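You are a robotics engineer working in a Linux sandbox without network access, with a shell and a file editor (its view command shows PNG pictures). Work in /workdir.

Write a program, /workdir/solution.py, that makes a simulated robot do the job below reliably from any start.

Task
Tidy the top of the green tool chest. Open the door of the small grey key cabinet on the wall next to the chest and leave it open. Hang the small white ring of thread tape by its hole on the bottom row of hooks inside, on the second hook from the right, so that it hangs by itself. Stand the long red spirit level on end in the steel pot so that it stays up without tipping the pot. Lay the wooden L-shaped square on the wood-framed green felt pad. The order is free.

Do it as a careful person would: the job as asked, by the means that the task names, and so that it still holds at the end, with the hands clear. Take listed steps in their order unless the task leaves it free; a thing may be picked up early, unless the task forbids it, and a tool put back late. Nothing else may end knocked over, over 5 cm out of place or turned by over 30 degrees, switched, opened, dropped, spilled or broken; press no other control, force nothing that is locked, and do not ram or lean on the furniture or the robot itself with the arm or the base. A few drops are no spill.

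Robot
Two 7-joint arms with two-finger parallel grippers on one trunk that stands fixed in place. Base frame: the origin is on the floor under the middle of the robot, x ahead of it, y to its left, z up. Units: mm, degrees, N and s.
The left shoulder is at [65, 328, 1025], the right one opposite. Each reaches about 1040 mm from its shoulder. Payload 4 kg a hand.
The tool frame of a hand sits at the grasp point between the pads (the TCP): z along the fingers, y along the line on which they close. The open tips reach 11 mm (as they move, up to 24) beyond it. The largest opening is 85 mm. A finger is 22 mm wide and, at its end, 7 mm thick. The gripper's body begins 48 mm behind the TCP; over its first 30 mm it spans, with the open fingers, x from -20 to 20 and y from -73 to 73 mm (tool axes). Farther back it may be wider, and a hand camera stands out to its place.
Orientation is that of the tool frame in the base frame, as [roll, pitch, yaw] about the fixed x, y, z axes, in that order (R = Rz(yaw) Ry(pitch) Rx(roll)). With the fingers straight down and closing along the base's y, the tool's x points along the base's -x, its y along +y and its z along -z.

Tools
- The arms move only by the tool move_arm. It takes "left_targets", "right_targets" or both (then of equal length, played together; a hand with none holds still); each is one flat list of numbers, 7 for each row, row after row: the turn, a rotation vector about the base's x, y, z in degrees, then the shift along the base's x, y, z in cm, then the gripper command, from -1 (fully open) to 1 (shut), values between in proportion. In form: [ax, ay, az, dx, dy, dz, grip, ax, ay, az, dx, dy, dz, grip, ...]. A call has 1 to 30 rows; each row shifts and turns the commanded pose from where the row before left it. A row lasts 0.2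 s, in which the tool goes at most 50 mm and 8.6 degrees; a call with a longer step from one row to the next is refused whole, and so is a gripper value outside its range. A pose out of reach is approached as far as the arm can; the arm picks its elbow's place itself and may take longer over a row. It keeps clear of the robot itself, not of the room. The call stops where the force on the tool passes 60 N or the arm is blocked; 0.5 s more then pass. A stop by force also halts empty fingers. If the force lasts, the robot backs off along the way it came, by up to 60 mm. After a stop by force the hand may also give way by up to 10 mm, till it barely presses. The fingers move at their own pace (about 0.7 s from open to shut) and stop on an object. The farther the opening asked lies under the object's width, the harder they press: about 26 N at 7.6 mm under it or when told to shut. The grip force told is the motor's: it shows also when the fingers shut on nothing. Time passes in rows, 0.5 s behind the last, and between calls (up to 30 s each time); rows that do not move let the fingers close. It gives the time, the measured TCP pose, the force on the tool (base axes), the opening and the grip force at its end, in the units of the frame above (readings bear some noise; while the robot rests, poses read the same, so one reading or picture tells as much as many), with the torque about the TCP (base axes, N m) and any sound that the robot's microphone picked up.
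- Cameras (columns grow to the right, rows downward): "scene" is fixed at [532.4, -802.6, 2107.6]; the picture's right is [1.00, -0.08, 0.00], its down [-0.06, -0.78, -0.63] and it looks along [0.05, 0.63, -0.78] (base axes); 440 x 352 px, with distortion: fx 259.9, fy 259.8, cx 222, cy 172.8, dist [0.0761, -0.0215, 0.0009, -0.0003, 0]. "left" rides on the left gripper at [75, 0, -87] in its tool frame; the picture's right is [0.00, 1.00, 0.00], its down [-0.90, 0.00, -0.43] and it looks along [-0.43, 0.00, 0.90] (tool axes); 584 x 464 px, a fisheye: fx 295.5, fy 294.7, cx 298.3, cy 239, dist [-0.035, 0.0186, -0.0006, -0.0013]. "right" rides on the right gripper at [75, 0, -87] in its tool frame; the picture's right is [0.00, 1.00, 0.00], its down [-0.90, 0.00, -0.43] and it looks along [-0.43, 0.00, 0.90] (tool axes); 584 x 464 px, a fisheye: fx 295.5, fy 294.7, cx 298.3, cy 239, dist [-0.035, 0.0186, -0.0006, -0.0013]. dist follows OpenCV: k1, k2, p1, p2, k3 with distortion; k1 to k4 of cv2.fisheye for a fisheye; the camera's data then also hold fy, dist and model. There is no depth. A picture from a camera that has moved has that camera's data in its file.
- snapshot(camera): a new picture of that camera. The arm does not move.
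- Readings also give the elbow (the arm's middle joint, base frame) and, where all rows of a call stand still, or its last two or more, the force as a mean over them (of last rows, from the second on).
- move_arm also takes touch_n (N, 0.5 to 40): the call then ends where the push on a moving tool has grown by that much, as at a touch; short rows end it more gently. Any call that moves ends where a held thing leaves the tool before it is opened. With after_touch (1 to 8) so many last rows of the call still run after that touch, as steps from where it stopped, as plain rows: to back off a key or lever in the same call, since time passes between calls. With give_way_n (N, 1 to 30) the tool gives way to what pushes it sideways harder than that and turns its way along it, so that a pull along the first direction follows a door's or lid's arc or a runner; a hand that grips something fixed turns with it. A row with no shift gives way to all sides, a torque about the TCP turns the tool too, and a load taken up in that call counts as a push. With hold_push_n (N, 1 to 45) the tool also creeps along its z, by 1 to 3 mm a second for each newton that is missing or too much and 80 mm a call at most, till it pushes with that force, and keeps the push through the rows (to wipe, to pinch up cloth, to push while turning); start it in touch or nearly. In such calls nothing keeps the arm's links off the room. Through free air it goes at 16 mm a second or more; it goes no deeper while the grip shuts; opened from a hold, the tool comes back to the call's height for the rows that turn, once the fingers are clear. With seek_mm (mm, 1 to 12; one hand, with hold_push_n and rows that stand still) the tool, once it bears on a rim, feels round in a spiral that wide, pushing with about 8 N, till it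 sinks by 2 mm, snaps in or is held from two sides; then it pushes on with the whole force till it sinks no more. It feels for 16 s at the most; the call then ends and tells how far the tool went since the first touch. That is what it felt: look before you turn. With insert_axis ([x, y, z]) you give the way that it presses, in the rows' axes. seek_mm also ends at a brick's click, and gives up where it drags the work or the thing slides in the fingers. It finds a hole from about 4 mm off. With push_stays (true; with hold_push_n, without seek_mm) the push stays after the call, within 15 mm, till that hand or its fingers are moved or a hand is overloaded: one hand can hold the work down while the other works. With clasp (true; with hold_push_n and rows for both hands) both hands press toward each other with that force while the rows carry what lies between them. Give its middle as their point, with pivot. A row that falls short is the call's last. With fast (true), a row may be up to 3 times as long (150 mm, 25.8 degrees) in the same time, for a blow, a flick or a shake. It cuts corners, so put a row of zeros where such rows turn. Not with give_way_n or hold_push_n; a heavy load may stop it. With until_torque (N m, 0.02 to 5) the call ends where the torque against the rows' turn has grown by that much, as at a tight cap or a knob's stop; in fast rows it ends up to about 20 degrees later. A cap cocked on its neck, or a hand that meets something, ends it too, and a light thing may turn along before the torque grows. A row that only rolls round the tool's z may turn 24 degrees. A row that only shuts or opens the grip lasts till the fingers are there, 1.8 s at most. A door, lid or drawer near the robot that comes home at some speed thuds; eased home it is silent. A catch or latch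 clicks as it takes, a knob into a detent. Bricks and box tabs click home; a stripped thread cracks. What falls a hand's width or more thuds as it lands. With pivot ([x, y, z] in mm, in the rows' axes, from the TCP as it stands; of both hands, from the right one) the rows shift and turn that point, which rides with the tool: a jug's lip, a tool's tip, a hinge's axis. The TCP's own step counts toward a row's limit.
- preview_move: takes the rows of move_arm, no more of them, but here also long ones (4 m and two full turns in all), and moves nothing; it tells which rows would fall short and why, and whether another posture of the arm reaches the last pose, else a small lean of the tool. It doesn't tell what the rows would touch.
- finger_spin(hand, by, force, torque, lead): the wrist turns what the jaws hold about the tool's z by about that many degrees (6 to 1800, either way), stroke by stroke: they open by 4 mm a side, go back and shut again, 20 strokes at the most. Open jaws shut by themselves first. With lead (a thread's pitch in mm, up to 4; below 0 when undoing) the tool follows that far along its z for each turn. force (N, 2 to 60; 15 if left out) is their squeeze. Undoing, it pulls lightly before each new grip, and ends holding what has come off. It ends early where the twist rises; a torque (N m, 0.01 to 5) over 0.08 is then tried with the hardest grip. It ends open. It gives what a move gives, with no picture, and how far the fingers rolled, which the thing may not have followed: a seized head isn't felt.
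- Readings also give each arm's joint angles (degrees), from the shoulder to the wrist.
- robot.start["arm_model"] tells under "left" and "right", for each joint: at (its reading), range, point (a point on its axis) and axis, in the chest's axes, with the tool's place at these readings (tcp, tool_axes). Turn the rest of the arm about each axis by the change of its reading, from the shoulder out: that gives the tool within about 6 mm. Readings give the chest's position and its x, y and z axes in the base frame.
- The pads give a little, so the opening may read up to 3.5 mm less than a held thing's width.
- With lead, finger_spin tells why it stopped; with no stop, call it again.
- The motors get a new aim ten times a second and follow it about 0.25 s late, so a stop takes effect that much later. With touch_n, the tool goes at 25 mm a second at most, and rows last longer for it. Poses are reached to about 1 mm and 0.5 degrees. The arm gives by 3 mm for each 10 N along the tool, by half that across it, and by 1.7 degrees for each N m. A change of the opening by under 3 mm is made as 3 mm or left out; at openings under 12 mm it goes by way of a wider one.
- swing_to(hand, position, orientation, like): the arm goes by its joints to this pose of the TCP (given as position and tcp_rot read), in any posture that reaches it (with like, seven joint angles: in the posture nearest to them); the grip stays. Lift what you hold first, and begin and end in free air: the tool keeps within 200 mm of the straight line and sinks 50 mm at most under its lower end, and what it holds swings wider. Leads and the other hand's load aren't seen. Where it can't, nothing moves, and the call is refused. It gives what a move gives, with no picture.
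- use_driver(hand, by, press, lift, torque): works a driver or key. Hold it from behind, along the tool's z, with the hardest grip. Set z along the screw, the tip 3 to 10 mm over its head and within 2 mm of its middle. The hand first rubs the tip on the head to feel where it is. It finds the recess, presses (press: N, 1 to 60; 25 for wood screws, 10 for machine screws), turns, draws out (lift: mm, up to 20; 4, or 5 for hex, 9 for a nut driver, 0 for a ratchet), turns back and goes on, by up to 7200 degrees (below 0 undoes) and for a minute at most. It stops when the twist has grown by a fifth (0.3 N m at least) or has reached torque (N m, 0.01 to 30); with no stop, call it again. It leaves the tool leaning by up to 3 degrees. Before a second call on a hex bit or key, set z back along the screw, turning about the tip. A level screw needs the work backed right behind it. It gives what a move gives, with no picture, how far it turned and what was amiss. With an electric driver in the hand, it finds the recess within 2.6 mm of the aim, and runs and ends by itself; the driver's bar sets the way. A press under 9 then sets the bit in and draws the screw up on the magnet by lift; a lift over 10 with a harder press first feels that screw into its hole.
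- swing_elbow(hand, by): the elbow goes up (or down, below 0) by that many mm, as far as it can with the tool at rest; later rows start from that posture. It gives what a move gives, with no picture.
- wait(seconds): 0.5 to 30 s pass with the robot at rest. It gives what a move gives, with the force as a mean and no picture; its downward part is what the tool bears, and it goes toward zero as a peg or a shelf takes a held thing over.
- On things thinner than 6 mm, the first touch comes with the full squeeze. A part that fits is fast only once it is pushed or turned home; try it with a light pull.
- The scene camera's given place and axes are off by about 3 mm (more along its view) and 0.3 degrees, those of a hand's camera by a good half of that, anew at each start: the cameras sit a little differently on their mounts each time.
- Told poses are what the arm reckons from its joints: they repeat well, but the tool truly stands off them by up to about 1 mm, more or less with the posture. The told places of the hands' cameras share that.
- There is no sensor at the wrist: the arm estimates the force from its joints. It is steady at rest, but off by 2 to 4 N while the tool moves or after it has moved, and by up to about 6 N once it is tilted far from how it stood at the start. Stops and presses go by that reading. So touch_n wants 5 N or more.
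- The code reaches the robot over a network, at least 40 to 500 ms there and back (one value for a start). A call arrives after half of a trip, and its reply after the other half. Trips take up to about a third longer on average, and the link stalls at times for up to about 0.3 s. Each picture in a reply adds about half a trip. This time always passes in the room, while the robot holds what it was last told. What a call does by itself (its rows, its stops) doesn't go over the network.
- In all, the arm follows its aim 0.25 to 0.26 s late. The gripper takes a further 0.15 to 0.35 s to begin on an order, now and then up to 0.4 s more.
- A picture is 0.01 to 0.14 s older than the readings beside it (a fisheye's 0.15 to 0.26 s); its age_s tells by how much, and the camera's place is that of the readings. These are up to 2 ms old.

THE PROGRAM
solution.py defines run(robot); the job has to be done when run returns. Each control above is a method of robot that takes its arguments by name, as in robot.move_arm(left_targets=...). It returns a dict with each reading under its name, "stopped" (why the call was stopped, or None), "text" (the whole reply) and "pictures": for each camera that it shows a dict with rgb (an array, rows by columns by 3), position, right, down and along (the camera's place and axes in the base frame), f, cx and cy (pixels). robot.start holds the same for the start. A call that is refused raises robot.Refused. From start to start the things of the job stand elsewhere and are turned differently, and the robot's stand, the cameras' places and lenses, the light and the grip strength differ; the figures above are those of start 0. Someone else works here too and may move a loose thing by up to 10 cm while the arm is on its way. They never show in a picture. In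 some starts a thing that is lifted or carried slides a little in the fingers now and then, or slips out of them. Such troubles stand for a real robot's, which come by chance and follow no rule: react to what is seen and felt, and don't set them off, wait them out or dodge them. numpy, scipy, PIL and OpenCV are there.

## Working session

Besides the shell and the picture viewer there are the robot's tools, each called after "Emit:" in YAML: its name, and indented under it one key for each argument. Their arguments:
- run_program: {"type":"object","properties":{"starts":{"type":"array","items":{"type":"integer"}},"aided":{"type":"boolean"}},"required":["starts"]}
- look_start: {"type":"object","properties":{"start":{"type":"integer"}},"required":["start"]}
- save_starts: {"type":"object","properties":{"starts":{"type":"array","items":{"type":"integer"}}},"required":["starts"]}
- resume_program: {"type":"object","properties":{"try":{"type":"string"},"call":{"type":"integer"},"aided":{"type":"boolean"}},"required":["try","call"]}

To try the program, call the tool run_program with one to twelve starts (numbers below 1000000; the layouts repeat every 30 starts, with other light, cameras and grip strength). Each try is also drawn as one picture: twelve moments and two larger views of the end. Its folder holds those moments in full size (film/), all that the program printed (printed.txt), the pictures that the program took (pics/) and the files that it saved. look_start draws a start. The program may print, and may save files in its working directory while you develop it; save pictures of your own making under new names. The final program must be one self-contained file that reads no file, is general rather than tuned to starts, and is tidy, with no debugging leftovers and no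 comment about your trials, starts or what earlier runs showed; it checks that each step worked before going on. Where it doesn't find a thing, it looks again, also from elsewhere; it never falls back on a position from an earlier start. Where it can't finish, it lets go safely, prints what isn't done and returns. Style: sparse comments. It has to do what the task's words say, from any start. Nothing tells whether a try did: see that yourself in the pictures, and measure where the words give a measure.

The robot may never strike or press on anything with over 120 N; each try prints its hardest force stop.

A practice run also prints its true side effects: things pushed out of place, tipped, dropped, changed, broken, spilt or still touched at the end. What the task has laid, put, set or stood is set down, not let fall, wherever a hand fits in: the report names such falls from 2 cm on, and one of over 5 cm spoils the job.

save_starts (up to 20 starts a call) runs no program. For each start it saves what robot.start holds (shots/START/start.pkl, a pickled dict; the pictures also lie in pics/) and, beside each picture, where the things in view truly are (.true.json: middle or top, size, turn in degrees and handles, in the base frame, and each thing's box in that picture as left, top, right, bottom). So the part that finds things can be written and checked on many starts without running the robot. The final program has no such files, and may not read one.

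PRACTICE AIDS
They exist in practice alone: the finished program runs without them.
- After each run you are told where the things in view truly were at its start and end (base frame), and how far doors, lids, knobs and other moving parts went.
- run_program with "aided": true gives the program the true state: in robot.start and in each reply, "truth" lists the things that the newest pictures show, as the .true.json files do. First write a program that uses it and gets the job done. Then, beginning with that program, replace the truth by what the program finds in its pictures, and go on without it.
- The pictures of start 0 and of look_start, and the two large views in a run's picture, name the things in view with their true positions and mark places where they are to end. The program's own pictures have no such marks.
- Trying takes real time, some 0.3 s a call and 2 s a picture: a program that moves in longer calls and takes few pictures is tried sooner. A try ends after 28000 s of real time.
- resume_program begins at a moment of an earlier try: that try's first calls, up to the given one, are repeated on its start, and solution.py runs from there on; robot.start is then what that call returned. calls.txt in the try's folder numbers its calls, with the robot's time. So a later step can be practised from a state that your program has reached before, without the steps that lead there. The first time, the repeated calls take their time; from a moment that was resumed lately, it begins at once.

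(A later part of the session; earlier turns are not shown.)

View /workdir/runs/032_start146/film.png

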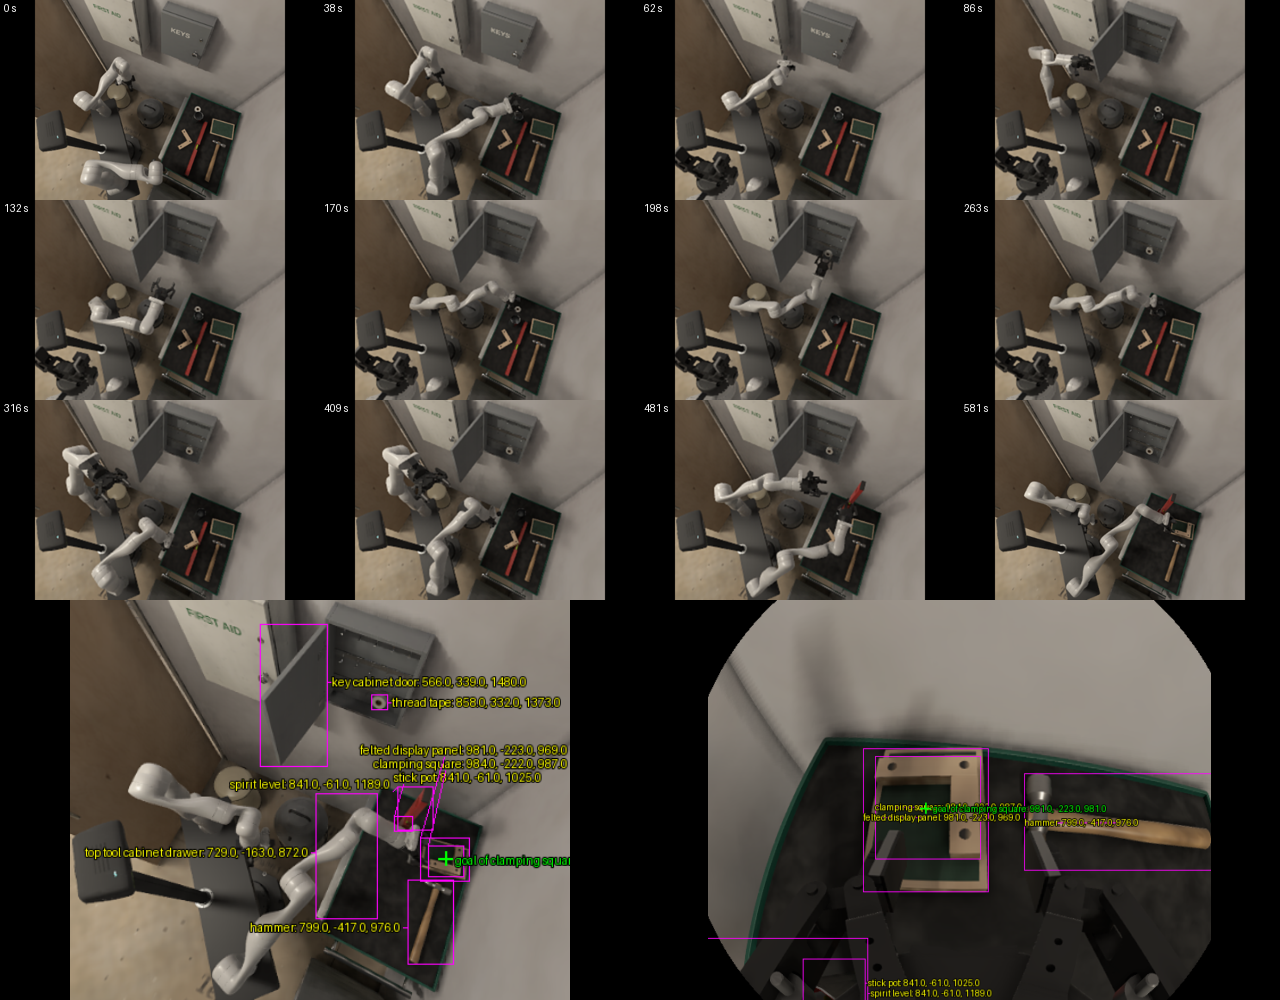

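```bash
cd /workdir; cat src/0_head.py src/f_scene.py src/g_handling.py
```

```text
from collections import namedtuple
from contextlib import contextmanager
from functools import partial
from itertools import chain, product

import cv2
import numpy as np
from scipy import ndimage
from scipy.spatial.distance import cdist
from scipy.spatial.transform import Rotation

UP = np.array([0.0, 0.0, 1.0])
OPEN = 85.0
MAT = 960.0
PAD_HEIGHT = 18.0
POT_FLOOR = 4.0
POT_DEPTH = 126.0
WIDE_OPEN = 76.0
FAR = 60.0
GRACE = 4.0
TRAVEL_COST = 0.08
CARRY_COST = 0.12
PARK_COST = 15.0
BUMP_COST = 60.0
MISS_COST = 25.0
REGRASP_COST = 400.0
CAMERA = np.array([75.0, 0.0, -87.0])
CAMERA_PITCH = 25.5

# Balls along the arm: the two joints they lie between, the share of the way, and the radius with a margin.
LINKS = np.array([(1, 3, 0.2, 64), (1, 3, 0.4, 62), (1, 3, 0.6, 62), (1, 3, 0.8, 64), (1, 3, 1, 72), (3, 5, 0.25, 62),
                  (3, 5, 0.5, 56), (3, 5, 0.75, 56), (3, 5, 1, 62), (5, 6, 0.35, 54), (5, 6, 0.7, 50)])
# The robot's own beam, mast and head, in the trunk's frame.
TRUNK = [((-140, 160), (-450, 450), (-1025, -280)), ((-105, -15), (-45, 45), (-300, 500)),
         ((-110, 75), (-105, 105), (455, 600))]


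class Thing:
    """A loose thing: how it looks, where it was last seen, and how it sits in the hand while it is held.

    A fit needs `least` edge samples. The thing may `swivel` between the pads; a slant within `play` does not matter.
    """

    def __init__(self, name, shape, likeness, yaws, least, balls=(), swivel=0, play=0, rests=(np.eye(3),)):
        self.name, self.shape, self.likeness, self.yaws, self.least = name, shape, likeness, yaws, least
        self.balls, self.swivel, self.play, self.rests = np.array(balls, float), swivel, play, rests
        self.pose = self.grip = self.grasp = self.rest = self.taken_at = None
        self.sure = self.hangs = False

    @property
    def floor(self):
        """The height of what it lies on: the mat or the pad."""
        raised = apply(self.pose, self.shape.edges[:, 0])[:, 2].min() > MAT + PAD_HEIGHT / 2
        return MAT + PAD_HEIGHT * (raised and self.shape is not POT)

    @property
    def leans(self):
        return np.abs(self.pose[2, :3]).max() < 0.99

    @property
    def flat(self):
        """The pose it would have if it did not lean on anything."""
        if not self.leans:
            return self.pose
        R = self.pose[:3, :3]
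        axis = np.abs(R[2]).argmax()
        R = Rotation.align_vectors([UP], [R[:, axis] * np.sign(R[2, axis])])[0].as_matrix() @ R
        return pose(R, np.r_[self.pose[:2, 3], self.floor - (self.shape.edges[:, 0] @ R[2]).min()])

    @property
    def on_end(self):
        return self.pose is not None and self.grip is None and abs(self.pose[2, 0]) > 0.95

    def balls_at(self, T):
        return np.column_stack([apply(T, self.balls[:, :3]), self.balls[:, 3]])

    def likely_grips(self):
        """The grip as measured, and then those that differ by a slant too small to matter."""
        return [pose(turn([0, 1, 0], share * self.play)) @ self.grip for share in (0, 0.5, -0.5, 1, -1)]

    def accepts(self, found):
        return found.share > (0.56 if self.shape is POT else 0.7) and found.count >= self.least


def loose_things():
    bar = [(x, y, 0, 15) for x in np.linspace(-213, 213, 19) for y in (-14, 14)]
    wall = [(x, y, z, 10) for x, y in circle(26, 10) for z in (-55, -20, 20, 55)]
    legs = [(a, -45, 0, 17) for a in np.linspace(-48, 48, 7)] + [(-45, a, 0, 17) for a in np.linspace(-30, 48, 6)]
    ring = [(x, y, 0, 10) for x, y in circle(18.5, 10)]
    faces = [turn([1, 0, 0], angle) for angle in (90, 0, 180, 270)]
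    return [Thing("level", LEVEL, red, np.arange(0, 180, 2), least=45, balls=bar, swivel=6, play=1, rests=faces),
            Thing("pot", POT, steel_line, [0], least=28, balls=wall),
            Thing("pad", PAD, wood, np.arange(0, 180, 4), least=55),
            Thing("square", SQUARE, wood, np.arange(0, 360, 5), least=60, balls=legs, swivel=3, play=6),
            Thing("tape", TAPE, white, [0], least=35, balls=ring, swivel=1.5, play=4)]


class Scene(Mover):
    """Keeps track of the chest, the key cabinet and the loose things by looking at them."""

    def __init__(self, robot):
        super().__init__(robot)
        self.things = loose_things()
        self.level, self.pot, self.pad, self.square, self.tape = self.things
        self.chest = self.cabinet = self.door = None
        for arm in self.arms:
            view = View(robot.start["pictures"][arm.name])
            found = fit(FINGERS, arm.tcp, [view], (5, 5, 5, 0, 0, 0), axes=arm.tcp[:3, :3], spans=(7, 5, 3, 2, 1, 1))
            if found.share > 0.5:
                arm.lens_error = apply(inv(arm.tcp), found.pose[:3, 3])

    def view(self, picture, arm=None):
        view = View(picture, self.solids["trunk"])
        for each in self.arms:
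            balls = each.balls(loaded=False)
            view.blockers += ball_solids(balls[:len(LINKS) - 2] if each is arm else balls)
        if arm:
            view.blockers += hand_solids(arm.tcp, arm.opening)
            view.eye -= arm.tcp[:3, :3] @ arm.lens_error
        return view

    def picture(self, arm):
        self.read(self.robot.wait(seconds=0.5))
        return self.view(self.robot.snapshot(camera=arm.name)["pictures"][arm.name], arm)

    def hiding(self, *but):
        """The solids of the things, which may hide others."""
        return [solid for thing in self.things if thing.pose is not None and thing not in but
                for solid in thing.shape.solids(thing.pose)]

    def put(self, thing, T, sure=True):
        thing.pose, thing.sure = T, sure
        self.solids[thing.name] = [] if T is None or thing.grip is not None else thing.shape.solids(T)

    def set_chest(self, T):
        self.chest = T
        body, *rim = CHEST.solids(T)
        self.solids["mat"] = [body]
        self.solids["chest"] = rim + [Solid(T, *box) for box in CHEST_HANDLES]
        self.solids["room"] = [Solid(T, *box) for box in SURROUNDINGS]
        self.set_cabinet(T @ pose(p=CABINET_FROM_CHEST))

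    def set_cabinet(self, T):
        self.cabinet = T
        hooks = [Solid(T, (41, 69), (y - 2, y + 2), (z - 21, z + 2)) for z in RAILS for y in HOOKS]
        self.solids["hook"] = [hooks.pop(TARGET_HOOK)]
        self.solids["case"] = hooks + [Solid(T, *box) for box in CASE_WALLS + [((68, 80), (-298, 0), (-178, 180))]]
        self.work_zones = [Solid(T, (-360, 80), (-450, 110), (-280, 300)),
                           Solid(self.chest, (-400, 470), (-240, 380), (-100, 700))]
        self.set_door(self.door)

    def leaf_pose(self, angle):
        return self.cabinet @ flat_pose(0, 0, 0, -angle)

    def door_solids(self, angle):
        T = self.leaf_pose(angle)
        return {"leaf": LEAF.solids(T) + [Solid(T, *LOCK_BOX)], "knob": [Solid(T, *KNOB_BOX)]}

    def set_door(self, angle):
        self.door = angle
        self.solids.update(self.door_solids(angle or 0))
        self.solids["door doubt"] = [Solid(self.cabinet, (-70, 80), (-330, 30), (-210, 210))] if angle is None else []

    def plan_look(self, target, eyes, above, rolls=(0, 35, -35, 75, -75), wanted=None, beside=None):
        """A plan to bring a free hand's camera to one of the (place, cost) with a clear view of the target.

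        `beside` is a stroke of the other arm, with its first posture, which is not to be hindered.
        """
        wanted = np.atleast_2d(target if wanted is None else wanted)
        strokes = []
        for arm in [arm for arm in self.arms if not arm.load]:
            space = self.present_space(arm)
            walls = self.solids["leaf"] + self.solids["room"]
            stroke, q = beside or (None, arm.other.q)
            if arm.other.load:
                walls += ball_solids(arm.other.balls(q, loaded=False))
            if stroke:
                space.other = stroke.swept(q) + [0, 0, 0, 15]
            for eye, cost in eyes:
                if any(solid.blocks(eye, wanted, 10).any() for solid in walls):
                    continue
                for roll in rolls:
                    R = tool_axes(target - eye, UP) @ turn(UP, roll) @ turn([0, 1, 0], CAMERA_PITCH - above)
                    T = pose(R, eye - R @ CAMERA)
                    strokes.append(Stroke(arm, T, [(T, space)], cost + abs(roll) / 5))
        return best_strokes(strokes)

    def look(self, target, eyes, above):
        """The view from one of the eyes, or None if no hand gets there."""
        plan = self.plan_look(target, eyes, above)
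        return plan and self.picture(self.travel(plan))

    def chest_views(self):
        """One view after another of the chest's top, from its middle, from either end and from closer by."""
        for x, y, reach in ((0, 0, 500), (200, 60, 380), (-190, 60, 380),
                            (170, -90, 330), (-170, -90, 330), (0, 110, 330)):
            eyes = [(apply(self.chest, (x + dx, y + dy, reach + dz)), (abs(dx) + dy - 130) / 12 + abs(dz) / 8)
                    for dx in (0, -90, 90) for dy in (130, 220, 320) for dz in (0, -70)]
            view = self.look(apply(self.chest, (x, y, 0)), eyes, above=17)
            if view:
                yield view

    def survey(self):
        pictures = self.robot.start["pictures"]
        views = [self.view(pictures["scene"])] + [self.view(pictures[arm.name], arm) for arm in self.arms]
        chest, sure = find_chest(views)
        for arm in sorted(self.arms, key=lambda a: np.linalg.norm(a.tcp[:3, 3] - chest[:3, 3])):
            if not sure:
                self.move(arm, pose(turn([0, 1, 0], -35) @ arm.tcp[:3, :3], arm.tcp[:3, 3] + [0, 0, 130]))
                views.append(self.picture(arm))
                chest, sure = find_chest(views)
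        if not sure:
            raise Trouble("the tool chest was not found")
        self.set_chest(chest)
        self.solids["clutter"] = [Solid(chest, (-345, 345), (-235, 235), (0, 140))]
        views = []
        for view in self.chest_views():
            views.append(view)
            found = fit(CHEST, self.chest, views, (15, 15, 0, 0, 0, 2), self.hiding(), spans=(25, 15, 8, 5, 3))
            self.set_chest(found.pose)
            if all([thing.sure or self.search(thing, views) for thing in self.things]):
                break
        self.solids["clutter"] = find_clutter(self.chest, views, self.hiding())

    def search(self, thing, views):
        pad = self.solids.get("pad", []) if thing in (self.square, self.tape) else []
        found = find_on_chest(thing, self.chest, views, self.hiding(thing), pad)
        if thing.accepts(found):
            self.put(thing, found.pose)
        return thing.accepts(found)

    def sighting(self, thing, view):
        """True if the view shows the thing, wherever; False if it is missing from its place; else None."""
        if thing.pose is None:
            return self.search(thing, [view])
        others = self.hiding(thing)
        if thing.on_end:
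            found = max((fit(thing.shape, thing.pose @ pose(turn([0, 1, 0], lean)), [view], (12, 12, 2, 5, 5, 5),
                             others, spans=(30, 15, 8, 5, 3)) for lean in (0, 5, -5)), key=lambda f: f.merit)
        else:
            found = fit(thing.shape, thing.pose, [view], (10, 10, 0, 0, 0, 5 * (len(thing.yaws) > 1)), others)
        if thing.accepts(found) or found.share > 0.8 and found.count > thing.least / 2:
            self.put(thing, found.pose)
            return True
        missing = found.share < 0.4 and len(thing.shape.showing(thing.pose, view, others)[0]) >= thing.least
        if (missing or not thing.sure) and self.search(thing, [view]):
            return True
        return False if missing else None

    def update(self, view):
        """Follows the things that lie on the chest."""
        return {thing: self.sighting(thing, view) for thing in self.things if not thing.hangs and thing.grip is None}

    def confirm(self, view, thing, mm, strict=True):
        """Makes sure that the thing lies where it was last seen; unless strict, that nothing speaks against it."""
        before = thing.pose
        seen = self.update(view)[thing]
        if seen is False or strict and not seen:
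            thing.sure = False
            raise Trouble(f"the {thing.name} does not show where it was")
        if not close(before, thing.pose, mm, max(mm, 10)):
            raise Trouble(f"the {thing.name} has moved")
        return seen

    def locate(self, thing):
        """Looks for the thing unless its place is known."""
        if thing.sure:
            return
        views = []
        for view in self.chest_views():
            views.append(view)
            if self.update(view)[thing] or len(views) > 1 and self.search(thing, views):
                return
        if len(views) > 1 and thing not in (self.pot, self.pad):
            found = find_leaning(thing, self.chest, views, self.hiding(thing) + self.solids["mat"])
            if thing.accepts(found):
                return self.put(thing, found.pose)
        raise Missing(f"the {thing.name} was not found")

    def cabinet_views(self):
        """One view after another of the key cabinet's front."""
        for y, z in ((-170, 20), (-260, -60), (-90, 90)):
            eyes = [(apply(self.cabinet, (x, y + dy, z + dz)), abs(x + 370) / 10 + abs(dy) / 8 + abs(dz) / 10)
                    for x in (-370, -440, -310) for dy in (0, -70, 70) for dz in (0, -80)]
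            view = self.look(apply(self.cabinet, (-15, -150, 0)), eyes, above=15)
            if view:
                yield view

    def find_cabinet(self):
        views = []
        for view in self.cabinet_views():
            views.append(view)
            found = max((fit(SHUT_CABINET, self.cabinet @ pose(p=(0, y, z)), views, (12, 20, 20, 0, 0, 0.4),
                             axes=self.cabinet[:3, :3], spans=(25, 15, 8, 5, 3, 2))
                         for y in range(-120, 121, 40) for z in (-40, 0, 40)), key=lambda f: f.merit)
            if found.share > 0.5 and found.count > 50:
                self.door = 0
                return self.set_cabinet(found.pose)
        raise Trouble("the key cabinet was not found")

    def measure_door(self, view):
        """The door's angle as the view shows it, or None."""
        fits = []
        for angle in range(0, 110, 3):
            _, _, offsets, strong = find_edges(LEAF, self.leaf_pose(angle), view, self.solids["room"], 8)
            fits.append((strong * np.exp(-(offsets / 4) ** 2)).sum() ** 2 / (len(strong) + 1))
        T = self.leaf_pose(3 * int(np.argmax(fits)))
        found = fit(LEAF, T, [view], (1, 1, 1, 0, 0, 5), spans=(10, 6, 4, 3))
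        if found.share > 0.55 and found.count > 35:
            return -gap(self.cabinet, found.pose)[1][2]
        return None

    def measure_hooks(self, view):
        found = fit(HOOK_RAILS, self.cabinet, [view], (4, 4, 3, 0, 0, 0.3), self.hiding() + self.solids["leaf"],
                    self.cabinet[:3, :3], (7, 5, 3, 2, 1.5, 1))
        good = found.share > 0.55 and found.count > 60
        if good:
            self.set_cabinet(found.pose)
        return good


# A way to hold a thing: its pose in the tool frame, a sideways lean of the hand, and the width gripped.
Grasp = namedtuple("Grasp", "grip lean width cost")


def grasp_at(thing, point, heading, tilt, width, cost, lean=0, rise=2):
    """A grasp with the tips `rise` over the thing's foot; the fingers tilt toward the heading and close across it."""
    R = turn(UP, heading) @ turn([0, 1, 0], -tilt) @ np.diag([1.0, -1, -1])
    side = -1 if tilt < 0 else 1
    corner = R @ [-11 * side, 0, finger_reach(width)]
    lowest = np.r_[point[:2], thing.floor + rise] - turn(UP, heading)[:, 0] * side * 11 * (1 - abs(tilt) / 45)
    return Grasp(inv(pose(R, lowest - corner)) @ thing.flat, lean, width, cost)


def heading_of(direction):
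    return np.degrees(np.arctan2(direction[1], direction[0]))


def clear_width(width):
    return min(width + 32, OPEN)


class Handler(Scene):
    """Picks things up and sets them down."""

    def __init__(self, robot):
        super().__init__(robot)
        self.pot_home = None
        self.misses = []

    def read(self, reply):
        stopped = super().read(reply)
        for arm in self.arms:
            if arm.load and arm.opening < arm.load.grasp.width - 9:
                thing = self.unload(arm)
                self.put(thing, thing.pose if thing is self.pot else None, sure=False)
                raise Trouble(f"the {thing.name} slipped out of the fingers")
        return stopped

    def unload(self, arm):
        thing, arm.load = arm.load, None
        thing.grip = None
        self.put(thing, thing.pose)
        return thing

    @contextmanager
    def supposing(self, **changed):
        solids, self.solids = self.solids, {**self.solids, **changed}
        yield
        self.solids = solids

    def room_for(self, thing, poses):
        """The least free space round the thing at each of the poses on the mat."""
        others = [solid for name, group in self.solids.items() if name not in ("mat", thing.name) for solid in group]
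        return spare(np.array([thing.balls_at(T)[:, :3] for T in poses]), thing.balls[:, 3], others)

    def pick_stroke(self, arm, thing, grasp):
        T = thing.pose @ inv(grasp.grip)
        T = pose(turn(np.cross(T[:3, 1], UP), grasp.lean) @ T[:3, :3], T[:3, 3] + UP * abs(grasp.lean) / 4)
        ground = [] if thing.leans else ["mat", "pad"] if thing.floor > MAT else ["mat"]
        opened = self.space(arm, clear_width(grasp.width), touch=ground)
        shut, loaded = (self.space(arm, grasp.width, load, ground, **{thing.name: []})
                        for load in (None, thing.balls_at(inv(T) @ thing.pose) - [0, 0, 0, 3]))
        above = shifted(T, 75 * unit(UP - T[:3, 2]))
        return Stroke(arm, above, [(T, opened), (T, shut), (shifted(T, 20 * UP), loaded), (above, loaded)],
                      grasp.cost + MISS_COST * sum(close(T, miss, 30, 40) for miss in self.misses), grasp=grasp)

    def plan_pick(self, thing, groups, onward, bound=np.inf):
        """The pick that costs least with its best onward stroke, and that cost. Each group's grasps share a sequel."""
        picks = [best_strokes([self.pick_stroke(arm, thing, grasp) for grasp in group])
                 for arm in self.arms if not arm.load for group in groups]
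        best = None
        for pick in sorted(filter(None, picks), key=lambda plan: plan.cost):
            if pick.cost + 20 > bound:
                break
            grasp = pick.stroke.grasp
            with self.supposing(**{thing.name: []}):
                sequel = best_strokes(onward(pick.stroke.arm, grasp.grip, grasp.width), pick.last, CARRY_COST)
            total = pick.cost + (sequel.cost if sequel else REGRASP_COST)
            if total < bound:
                best, bound = pick, total
        return best, bound

    def seize(self, thing, plan, stroke):
        """Goes to the thing, looks at it again and shuts the fingers on it; gives the rest of the stroke."""
        arm, grasp = plan.stroke.arm, plan.stroke.grasp
        self.grip(arm, clear_width(grasp.width))
        self.travel(plan)
        self.confirm(self.picture(arm), thing, 20)
        above, at, *rest = stroke(arm, thing, grasp).check()
        self.misses.append(at)
        with self.or_back_to(arm, above):
            self.move(arm, above)
            self.move(arm, at, touch_n=10)
            self.confirm(self.picture(arm), thing, 6, strict=False)
            self.grip(arm, 0)
            if abs(arm.opening - grasp.width + 1.5) > 5:
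                self.grip(arm, clear_width(grasp.width))
                raise Trouble(f"the fingers missed the {thing.name}")
        self.misses.pop()
        arm.load, thing.grasp, thing.grip = thing, grasp, grasp.grip
        thing.rest, thing.taken_at = shifted(thing.flat, (MAT - thing.floor) * UP), at @ grasp.grip
        self.put(thing, thing.pose)
        return rest

    def take(self, thing, grasps, onward):
        """The arm that holds the thing, after picking it up if need be."""
        if thing.grip is not None:
            return next(arm for arm in self.arms if arm.load is thing)
        self.locate(thing)
        plan, cost = self.plan_pick(thing, grasps(), onward)
        if cost > 65 and self.make_room(thing, grasps(), onward, cost):
            self.locate(thing)
            plan, cost = self.plan_pick(thing, grasps(), onward)
        if not plan:
            raise Trouble(f"no hand reaches the {thing.name}")
        arm = plan.stroke.arm
        self.move(arm, *self.seize(thing, plan, self.pick_stroke), mm=10)
        self.measure_grip(arm, self.picture(arm))
        return arm

    def make_room(self, thing, groups, onward, cost):
        """Slides the pot aside if that makes it much easier to handle the thing; tells whether it did."""
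        pot = self.pot
        if self.level.on_end or not pot.sure:
            return False
        with self.supposing(pot=[]):
            free, least = self.plan_pick(thing, groups, onward, cost - 20)
        home = pot.pose[:3, 3] if self.pot_home is None else self.pot_home
        plan, bound = None, cost - 12
        for radius, extra in ((38, 0), (80, 15), (120, 20))[:1 if thing is self.level else 3]:
            for x, y in circle(radius, 12):
                goal = pose(p=home + [x, y, 0])
                room = self.room_for(pot, [pot.pose] + between(pot.pose, goal, 10, 360))
                if free and bound > least + extra + 5 and room[-1] > 8 and room.min() > min(room[0] - 1, 6):
                    with self.supposing(pot=POT.solids(goal)):
                        better, total = self.plan_pick(thing, groups, onward, bound - extra)
                    if better and (slide := self.plan_slide(goal[:3, 3])):
                        plan, bound = slide, total + extra
        if plan:
            self.pot_home = home
            self.slide_pot(plan)
        return bool(plan)

    def slide_stroke(self, arm, pot, grasp, goal):
        """Takes the pot by its top and moves it, barely lifted, to the goal."""
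        pick = self.pick_stroke(arm, pot, grasp)
        (at, opened), *_, (_, loaded) = pick.legs
        by = goal - pot.pose[:3, 3]
        after = self.space(arm, OPEN, pot=POT.solids(pose(p=goal)))
        legs = [(at, opened), *((shifted(at, way), loaded) for way in (7 * UP, by + 7 * UP, by)),
                (shifted(pick.first, by), after)]
        return Stroke(arm, pick.first, legs, pick.cost, grasp=grasp, goal=goal)

    def plan_slide(self, goal):
        grasps = [grasp_at(self.pot, self.pot.pose[:3, 3], heading, tilt, 70, tilt / 2, rise=104)
                  for heading in range(0, 360, 30) for tilt in (0, 15, 30, 45)]
        return best_strokes([self.slide_stroke(arm, self.pot, grasp, goal)
                             for arm in self.arms if not arm.load for grasp in grasps])

    def slide_pot(self, plan):
        arm, pot = plan.stroke.arm, self.pot
        lifted, over, at, back = self.seize(pot, plan, partial(self.slide_stroke, goal=plan.stroke.goal))
        try:
            self.move(arm, lifted, over, mm=5)
            self.lower(arm, at)
        finally:
            if arm.load:
                self.unload(arm)
            self.put(pot, pose(p=np.r_[pot.pose[:2, 3], pot.rest[2, 3]]))
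            self.grip(arm, OPEN)
            self.follow(arm, shifted(arm.tcp, gap(at, back)[0]), mm=12)
        self.confirm(self.picture(arm), pot, 20)

    def return_pot(self):
        if self.pot_home is not None and not self.level.on_end:
            self.locate(self.pot)
            away = self.pot.pose[:3, 3] - self.pot_home
            if np.linalg.norm(away) > 45:
                plan = self.plan_slide(self.pot_home + 15 * unit(away))
                if not plan:
                    raise Trouble("the pot can't be put back")
                self.slide_pot(plan)

    def measure_grip(self, arm, view, swivel=0):
        """Finds how the load sits in the fingers, between which it can slide and swivel."""
        thing, nominal = arm.load, arm.load.grasp.grip

        def fits(swivel, angles):
            return [fit(thing.shape, arm.tcp @ pose(turn([0, 1, 0], angle), (x, 0, z)) @ thing.grip, [view],
                        (6, 0.6, 6, 0.4, swivel, 0.4), axes=arm.tcp[:3, :3], spans=(8, 5, 3, 2, 1.5))
                    for x, z, angle in product((0, -12, 12, -24, 24), (0, -11, 11), angles)]

        found, *others = fits(swivel, [0])
        if found.share < 0.7:
            others += fits(thing.swivel, thing.swivel * np.array([0, -3, 3]))
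        found = max([found] + [f for f in others if f.share > 0.7 and f.merit > found.merit + 2], key=lambda f: f.merit)
        if found.share < 0.4 or found.count < 15:
            raise Trouble(f"the {thing.name} can't be made out in the hand")
        shift, rotation = gap(nominal, inv(arm.tcp) @ found.pose)
        thing.grip = pose(turn([0, 1, 0], rotation[1]) @ nominal[:3, :3], nominal[:3, 3] + shift * [1, 0, 1])
        thing.pose = arm.tcp @ thing.grip

    def look_with_other_hand(self, stroke, thing):
        """Has the free hand look at the thing and then make way for the stroke."""
        arm, before, thing.sure = stroke.arm, thing.pose, False
        self.locate(thing)
        self.park(arm.other, stroke.swept(arm.q))
        if not close(before, thing.pose, 20, 10):
            raise Trouble(f"the {thing.name} has moved")

    def carry(self, arm, onward, choose=best_strokes):
        """Takes the load to the beginning of the best onward stroke."""
        thing = arm.load
        for grip in thing.likely_grips():
            plan = choose(onward(arm, grip, thing.grasp.width), weight=CARRY_COST)
            if plan:
                self.travel(plan)
                return plan.stroke
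        self.set_aside(arm)
        raise Trouble(f"the {thing.name} has to be taken another way")

    def adapt(self, arm, stroke, *way):
        """The poses of a stroke with the load as it now sits in the fingers."""
        strokes = [stroke(arm, grip, arm.load.grasp.width, *way) for grip in arm.load.likely_grips()]
        return next(filter(Stroke.possible, strokes), strokes[0]).check()

    def place_stroke(self, arm, thing, grip, width, T, reach, touch, cost=0.0, **notes):
        """Comes down with the thing from `reach` away to T, lets go and draws back."""
        at = T @ inv(grip)
        loaded = self.space(arm, width, thing.balls_at(grip), touch)
        opened = self.space(arm, clear_width(width), touch=touch)
        back = shifted(at, reach * unit(UP - at[:3, 2]))
        return Stroke(arm, back, [(shifted(at, 25 * UP), loaded), (at, loaded), (back, opened)], cost, **notes)

    def lower(self, arm, at):
        """Goes down until the load bears, which is expected at the given pose."""
        if arm.tcp[2, 3] > at[2, 3] + 12:
            self.move(arm, shifted(at, 9 * UP), touch_n=9)
        for _ in range(3):
            touched = self.follow(arm, shifted(at, -18 * UP), mm=1, touch_n=5)
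            if arm.tcp[2, 3] < at[2, 3] + 3:
                break
        if not touched or not close(arm.tcp, shifted(at, -3 * UP), 17):
            raise Trouble(f"the {arm.load.name} did not come to bear")

    def release(self, arm, back, width=None):
        thing = self.unload(arm)
        self.grip(arm, width or clear_width(thing.grasp.width))
        self.move(arm, back, mm=12)

    def set_aside(self, arm):
        """Puts the load down on a free part of the mat, at worst where it was taken from."""
        thing = arm.load
        places = [pose(turn(UP, yaw) @ thing.rest[:3, :3], (x, y, thing.rest[2, 3])) for yaw in range(0, 360, 30)
                  for x, y, _ in grid_points(self.chest, (-240, 241), (-120, 161), 0, 40).reshape(-1, 3)]
        options = [(T, max(40 - room, 0) + self.rng.uniform(0, 40))
                   for T, room in zip(places, self.room_for(thing, places)) if room > 8] + [(thing.taken_at, 80)]
        plan = best_strokes([self.place_stroke(arm, thing, thing.grip, thing.grasp.width, T, 80, ["mat", "pad"], cost)
                             for T, cost in options])
        if not plan:
            raise Trouble(f"there is no room to put the {thing.name} down")
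        self.travel(plan)
        _, above, at, back = plan.stroke.check()
        with self.or_back_to(arm, above):
            self.move(arm, above)
            self.lower(arm, at)
        self.release(arm, back)
        self.put(thing, thing.flat, sure=False)
```

```bash
cd /workdir && cat src/h_job.py
```

```text
class Job(Handler):
    """The four steps. Each can be taken up again after any trouble."""

    bumps_at_door_check = None

    def bump_count(self):
        return sum(len(arm.bumps) for arm in self.arms)

    def door_strokes(self, arm, goal, cost):
        """Ways to take the knob between level pads, in which it can swivel, and to lead it round to the goal."""
        angles = np.linspace(self.door, goal, int(abs(goal - self.door) / 5) + 2)
        spaces = [self.space(arm, 34, touch=["knob"], **self.door_solids(angle)) for angle in angles]
        before, after = (self.space(arm, 62, touch=["knob"], **self.door_solids(angle)) for angle in angles[[0, -1]])
        for first_slant, last_slant, side in product((0, -15, 20, 40), (45, 25, 65), (1, -1)):
            facing = tool_axes([1, 0, 0], [0, side, 0])
            arc = [self.leaf_pose(angle) @ pose(turn(UP, slant) @ facing, KNOB) @ pose(p=-9 * UP)
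                   for angle, slant in zip(angles, np.linspace(first_slant, last_slant, len(angles)))]
            legs = [(arc[0], before), *zip(arc[1:], spaces[1:]), (arc[-1] @ pose(p=-70 * UP), after)]
            yield Stroke(arm, arc[0] @ pose(p=-70 * UP), legs, cost + abs(first_slant) / 5 + abs(last_slant - 40) / 5)

    def pull_door(self):
        plan = best_strokes([stroke for arm in self.arms for goal, cost in ((98, 0), (88, 20), (80, 70))
                             for stroke in self.door_strokes(arm, goal, cost)])
        if not plan:
            raise Trouble("no hand can lead the door round")
        arm = plan.stroke.arm
        self.grip(arm, 62)
        self.travel(plan)
        before, at, *arc, _ = plan.stroke.check()
        try:
            self.move(arm, before)
            self.move(arm, at, touch_n=10)
            self.grip(arm, 0)
            if abs(arm.opening - 33) > 6:
                raise Trouble("the fingers missed the knob")
            self.follow(arm, *arc, mm=12)
        finally:
            knob = apply(inv(self.cabinet) @ arm.tcp, 9 * UP)
            if arm.opening > 20:
                self.set_door(max((heading_of(KNOB) - heading_of(knob) + 180) % 360 - 180, 0))
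            self.grip(arm, 62)
            self.follow(arm, arm.tcp @ pose(p=-70 * UP), mm=15)

    def open_door(self):
        if self.door is None:
            self.find_cabinet()
        if self.door < WIDE_OPEN:
            self.pull_door()
        for view in self.cabinet_views():
            angle = self.measure_door(view)
            if angle is not None:
                self.set_door(angle)
                if angle < WIDE_OPEN:
                    raise Trouble("the door is not wide open")
                if self.measure_hooks(view):
                    self.bumps_at_door_check = self.bump_count()
                    return
        raise Trouble("the open cabinet can't be made out")

    def tape_grasps(self):
        return [[grasp_at(self.tape, self.tape.pose[:3, 3], heading, tilt, 54, cost) for heading in range(0, 360, 6)]
                for tilt, cost in ((35, 0), (28, 2), (42, 3), (20, 5), (10, 9), (48, 8), (53, 12), (58, 20))]

    def hang_stroke(self, arm, grip, width, R):
        """Leads the ring, turned by R, level over the hook's tip, lowers it, and draws the open fingers back."""
        y, z = HOOKS[TARGET_HOOK], RAILS[0]
        first, near, over, down = (self.cabinet @ pose(R, (x, y, z + dz)) @ inv(grip)
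                                   for x, dz in ((-45, -15), (18, -15), (53, -15), (53, -21)))
        loaded = self.space(arm, width, self.tape.balls_at(grip), ["hook"])
        opened = self.space(arm, 66, touch=["hook"])
        return Stroke(arm, first, [(near, loaded), (over, loaded), (down, loaded), (first, opened)], turned=R)

    def hang_strokes(self, arm, grip, width):
        facing = turn([0, 1, 0], -90) @ turn(UP, -heading_of(grip[2, :3] + 1e-6))
        return [self.hang_stroke(arm, grip, width, turn([1, 0, 0], roll) @ facing) for roll in range(0, 360, 20)]

    def hang_tape(self):
        tape = self.tape
        if not self.door or self.door < WIDE_OPEN:
            raise Trouble("the door is not open")
        arm = self.take(tape, self.tape_grasps, self.hang_strokes)
        R = self.carry(arm, self.hang_strokes).turned
        for _ in range(4):
            view = self.picture(arm)
            self.measure_grip(arm, view)
            self.measure_hooks(view)
            first, near, over, down, _ = self.adapt(arm, self.hang_stroke, R)
            if close(arm.tcp, near, 2.5, 3):
                break
            self.move(arm, near, mm=12)
        with self.or_back_to(arm, near, first):
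            self.move(arm, near, over, mm=3, touch_n=6)
        self.follow(arm, down, mm=1, touch_n=6)
        self.release(arm, shifted(arm.tcp, gap(over, first)[0]), 66)
        tape.hangs = any(map(self.shows_tape_hung, chain([self.picture(arm)], self.cabinet_views())))
        if not tape.hangs:
            self.put(tape, None, sure=False)
            raise Trouble("the tape does not hang on its hook")

    def shows_tape_hung(self, view):
        hanging = self.cabinet @ pose(turn([0, 1, 0], -90), (54, HOOKS[TARGET_HOOK], RAILS[0] - 24))
        found = fit(TAPE, hanging, [view], (6, 5, 5, 0, 12, 12), axes=self.cabinet[:3, :3])
        return found.share > 0.5 and found.count >= self.tape.least and close(found.pose, hanging, 14)

    def square_grasps(self):
        T = self.square.flat
        groups = []
        for along, across in ((0, 1), (1, 0)):
            for way, tilt, out in product((1, -1), (0, 20, 35, 45, 55, -20, -35), (-10, 15, 40)):
                point = T[:3, 3] + T[:3, along] * out - T[:3, across] * 45
                groups.append([grasp_at(self.square, point, heading_of(way * T[:3, along]), tilt, 30,
                                        abs(tilt - 15) / 5 + (out + 10) / 4)])
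        return groups

    def lay_stroke(self, arm, grip, width, yaw, side):
        """Lays the square in the middle of the pad or toward one end; any overhang costs."""
        corners = SQUARE.edges[:, 0] @ turn(UP, yaw).T
        (x, y, _), (length, breadth, _) = -(corners.min(0) + corners.max(0)) / 2, np.ptp(corners, axis=0)
        T = self.pad.pose @ flat_pose(x + side * max(85 - length / 2, 0), y, PAD_HEIGHT, yaw)
        return self.place_stroke(arm, self.square, grip, width, T, 120, ["pad"],
                                 12 * abs(side) + 3 * max(breadth - 121, 0), way=(yaw, side))

    def lay_strokes(self, arm, grip, width):
        yaws = (-20, -10, 0, 15, 30, 45, 60, 75, 90, 100, 110)
        return [self.lay_stroke(arm, grip, width, yaw + half, side)
                for yaw, half, side in product(yaws, (0, 180), (0, 1, -1)) if not (side and 15 < yaw < 75)]

    def square_lies(self):
        square, pad = self.square, self.pad
        if square.grip is not None or not (square.sure and pad.sure) or square.leans:
            return False
        x, y, _ = np.abs(apply(inv(pad.pose) @ square.pose, SQUARE.edges[:, 0])).max(0)
        return x < 98 and y < 82 and square.floor > MAT

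    def lay_square(self):
        square, pad = self.square, self.pad
        self.locate(pad)
        self.locate(square)
        if not self.square_lies():
            self.lay_down(self.carry(self.take(square, self.square_grasps, self.lay_strokes), self.lay_strokes))
        if not self.square_lies():
            raise Trouble("the square does not lie on the pad")

    def lay_down(self, stroke):
        arm, square, pad = stroke.arm, self.square, self.pad
        for far in (True, False):
            view = self.picture(arm)
            self.measure_grip(arm, view)
            if not self.confirm(view, pad, 20 if far else 8, strict=False) and far:
                self.look_with_other_hand(stroke, pad)
            _, above, at, back = self.adapt(arm, self.lay_stroke, *stroke.way)
            self.move(arm, above)
        with self.or_back_to(arm, above):
            self.lower(arm, at)
        self.release(arm, back)
        self.put(square, flat_pose(*square.pose[:2, 3], MAT + PAD_HEIGHT + 9, heading_of(square.pose[:3, 0])))
        view = self.picture(arm)
        self.confirm(view, square, 20)
        self.confirm(view, pad, 20, strict=False)

    def level_grasps(self):
        T = self.level.flat
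        on_edge = abs(T[2, 1]) > 0.7
        spots = [(0, 22)] if on_edge else [(42, 52), (-42, 52)]
        return [[grasp_at(self.level, apply(T, (x, 0, 0)), heading_of(way * T[:3, 0]), tilt, width,
                          abs(tilt) / 3 + 2 * abs(lean), lean) for lean in (0, 6, -6, 12, -12, 18, -18)]
                for (x, width), way, tilt in product(spots, (1, -1), (0, 14, -14, -28))]

    def stand_stroke(self, arm, grip, width, R, pot, height):
        """Lowers the level, turned by R, from this height over the pot's rim. Its flat should face the other arm."""
        at = pose(R, pot + (POT_FLOOR - 65 + 225) * UP) @ inv(grip)
        loaded = self.space(arm, width, self.level.balls_at(grip), ["pot", "mat"])
        opened = self.space(arm, OPEN)
        slant = 1 - abs(unit(arm.other.kin.shoulder - pot) @ R[:, 2])
        return Stroke(arm, shifted(at, (POT_DEPTH + height) * UP), [(at, loaded), (at @ pose(p=-110 * UP), opened)],
                      50 * slant, turned=R)

    def stand_strokes(self, arm, grip, width):
        return [self.stand_stroke(arm, grip, width, turn(UP, yaw) @ turn([0, 1, 0], end), self.pot.pose[:3, 3], 40)
                for yaw in range(0, 360, 20) for end in (90, -90)]

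    def plan_watch(self, stroke, q):
        """A place for the free hand's camera from which it sees the pot's mouth and the flat of the level above it."""
        mouth = apply(self.pot.pose, 65 * UP)
        eyes = []
        for heading, rise, distance in product(range(0, 360, 20), (25, 40), (300, 380, 470)):
            way = turn(UP, heading) @ turn([0, 1, 0], -rise)[:, 0]
            slant = 1 - abs(turn(UP, heading)[:, 0] @ stroke.turned[:, 2])
            eyes.append((mouth + distance * way, 120 * slant + (distance - 300) / 6 + (40 - rise) / 3))
        return self.plan_look(mouth + 90 * UP, eyes, 17, (0, 30, -30), [mouth, mouth + 60 * UP], (stroke, q))

    def best_watched(self, strokes, weight):
        """The plan that best serves both the hand with the level and the hand that is to watch."""
        plans = [best_strokes([stroke], weight=weight) for stroke in strokes]
        best, bound = None, np.inf
        for plan in sorted(filter(None, plans), key=lambda plan: plan.cost):
            watch = plan.cost + 15 < bound and self.plan_watch(plan.stroke, plan.firsts[0])
            if watch and plan.cost + watch.cost < bound:
                best, bound = plan._replace(firsts=plan.firsts[:1]), plan.cost + watch.cost
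        return best

    def aim_level(self, arm, watcher, R, aside):
        """Brings the level's foot over the pot's mouth, both as the watcher sees them; gives the pot's place."""
        level, foot = self.level, (-225 * np.sign(R[2, 0]), 0, 0)
        for _ in range(5):
            view = self.picture(watcher)
            self.measure_grip(arm, view, level.swivel)
            self.confirm(view, self.pot, 40, strict=False)
            rim = fit(POT, self.pot.pose, [view], (10, 10, 12, 0, 0, 0), self.hiding(self.pot))
            if rim.share < 0.55 or rim.count < 20:
                self.pot.sure = False
                raise Trouble("the pot's rim can't be made out")
            pot = rim.pose[:3, 3] + aside * R[:, 2]
            above = self.adapt(arm, self.stand_stroke, R, pot, 20)[0]
            off = np.linalg.norm(apply(level.pose, foot) - apply(above @ level.grip, foot))
            if off < 2 and close(arm.tcp, above, 8, 1):
                return pot
            self.move(arm, above, mm=12, degrees=2)
        raise Trouble("the level does not keep still over the pot")

    def seat_level(self, arm, R, pot):
        """Goes down inside the pot, which narrows. A level that catches above the bottom is lifted and turned."""
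        height = 9
        for tries, twist in enumerate((0, 6, 11, -6, -3, 3, 9, -9, -5)):
            stroke = self.stand_stroke(arm, arm.load.grip, arm.load.grasp.width, turn(UP, twist) @ R, pot,
                                       height + 18 - POT_DEPTH)
            at = stroke.legs[0][0]
            if tries:
                if not stroke.possible():
                    continue
                self.follow(arm, shifted(arm.tcp, 18 * UP), mm=4)
            self.follow(arm, stroke.first, shifted(at, 27 * UP), mm=10, degrees=2, touch_n=12)
            self.follow(arm, shifted(at, -5 * UP), mm=1.1, touch_n=5)
            height = arm.tcp[2, 3] - at[2, 3]
            if height < 5 + tries:
                return
        if height > 35:
            raise Trouble("the level does not go down into the pot")

    def enter_pot(self, arm, watcher, R):
        """Brings the level's foot just inside the pot; gives the pot's place and the pose to draw back to."""
        for aside in (0, 0, 4, -4, 8, -8):
            pot = self.aim_level(arm, watcher, R, aside)
            above = self.adapt(arm, self.stand_stroke, R, pot, 20)[0]
            self.move(arm, shifted(above, -10 * UP), mm=8)
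            if not self.follow(arm, shifted(above, -34 * UP), mm=1.5, touch_n=6):
                return pot, above
            self.move(arm, above, mm=8)
        raise Trouble("the level keeps meeting the pot's rim")

    def level_stands(self):
        level, pot = self.level, self.pot
        return level.on_end and level.sure and pot.sure and close(level.pose, shifted(pot.pose, 164 * UP), 45)

    def stand_level(self):
        level, pot = self.level, self.pot
        self.locate(pot)
        self.locate(level)
        if not level.on_end:
            arm = self.take(level, self.level_grasps, self.stand_strokes)
            stroke = self.carry(arm, self.stand_strokes, self.best_watched)
            watch = self.plan_watch(stroke, arm.q)
            if not watch:
                raise Trouble("the free hand can't get a view of the pot")
            watcher = self.travel(watch)
            place, above = self.enter_pot(arm, watcher, stroke.turned)
            with self.or_back_to(arm, above):
                self.confirm(self.picture(watcher), pot, 15, strict=False)
                self.seat_level(arm, stroke.turned, place)
            self.release(arm, arm.tcp @ pose(p=-110 * UP), OPEN)
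            self.confirm(self.picture(watcher), level, 40)
        if not self.level_stands():
            raise Trouble("the level does not stand in the pot")

    def attempt(self, step, tries):
        for _ in range(tries):
            try:
                step()
                return True
            except (Trouble, self.robot.Refused) as trouble:
                print(f"{step.__name__}: {trouble}")
                if isinstance(trouble, Missing):
                    break
        return False

    def free_hands(self):
        for arm in self.arms:
            if arm.load:
                self.set_aside(arm)

    def let_go(self):
        """The last resort: a load goes straight down until it bears."""
        for arm in self.arms:
            if arm.load:
                self.follow(arm, shifted(arm.tcp, (MAT - arm.tcp[2, 3]) * UP), touch_n=8)
                self.release(arm, arm.tcp @ pose(p=-80 * UP))

    def undone(self):
        door_stands = self.bumps_at_door_check == self.bump_count()
        steps = [(self.open_door, door_stands, "open the key cabinet"),
                 (self.hang_tape, self.tape.hangs, "hang up the tape"),
                 (self.lay_square, self.square_lies(), "lay the square on the pad"),
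                 (self.stand_level, self.level_stands(), "stand the level in the pot")]
        return {step: words for step, done, words in steps if not done}

    def run(self):
        steps = list(self.undone())
        if self.attempt(self.survey, 2):
            for step in steps[:-1] + 3 * steps:
                if step in self.undone():
                    self.attempt(step, 4)
                    self.attempt(self.free_hands, 3)
                    self.attempt(self.return_pot, 3)
            self.attempt(self.let_go, 2)
        left = "; ".join(self.undone().values())
        print(f"Not done: {left}." if left else "The job is done.")


def run(robot):
    Job(robot).run()
```

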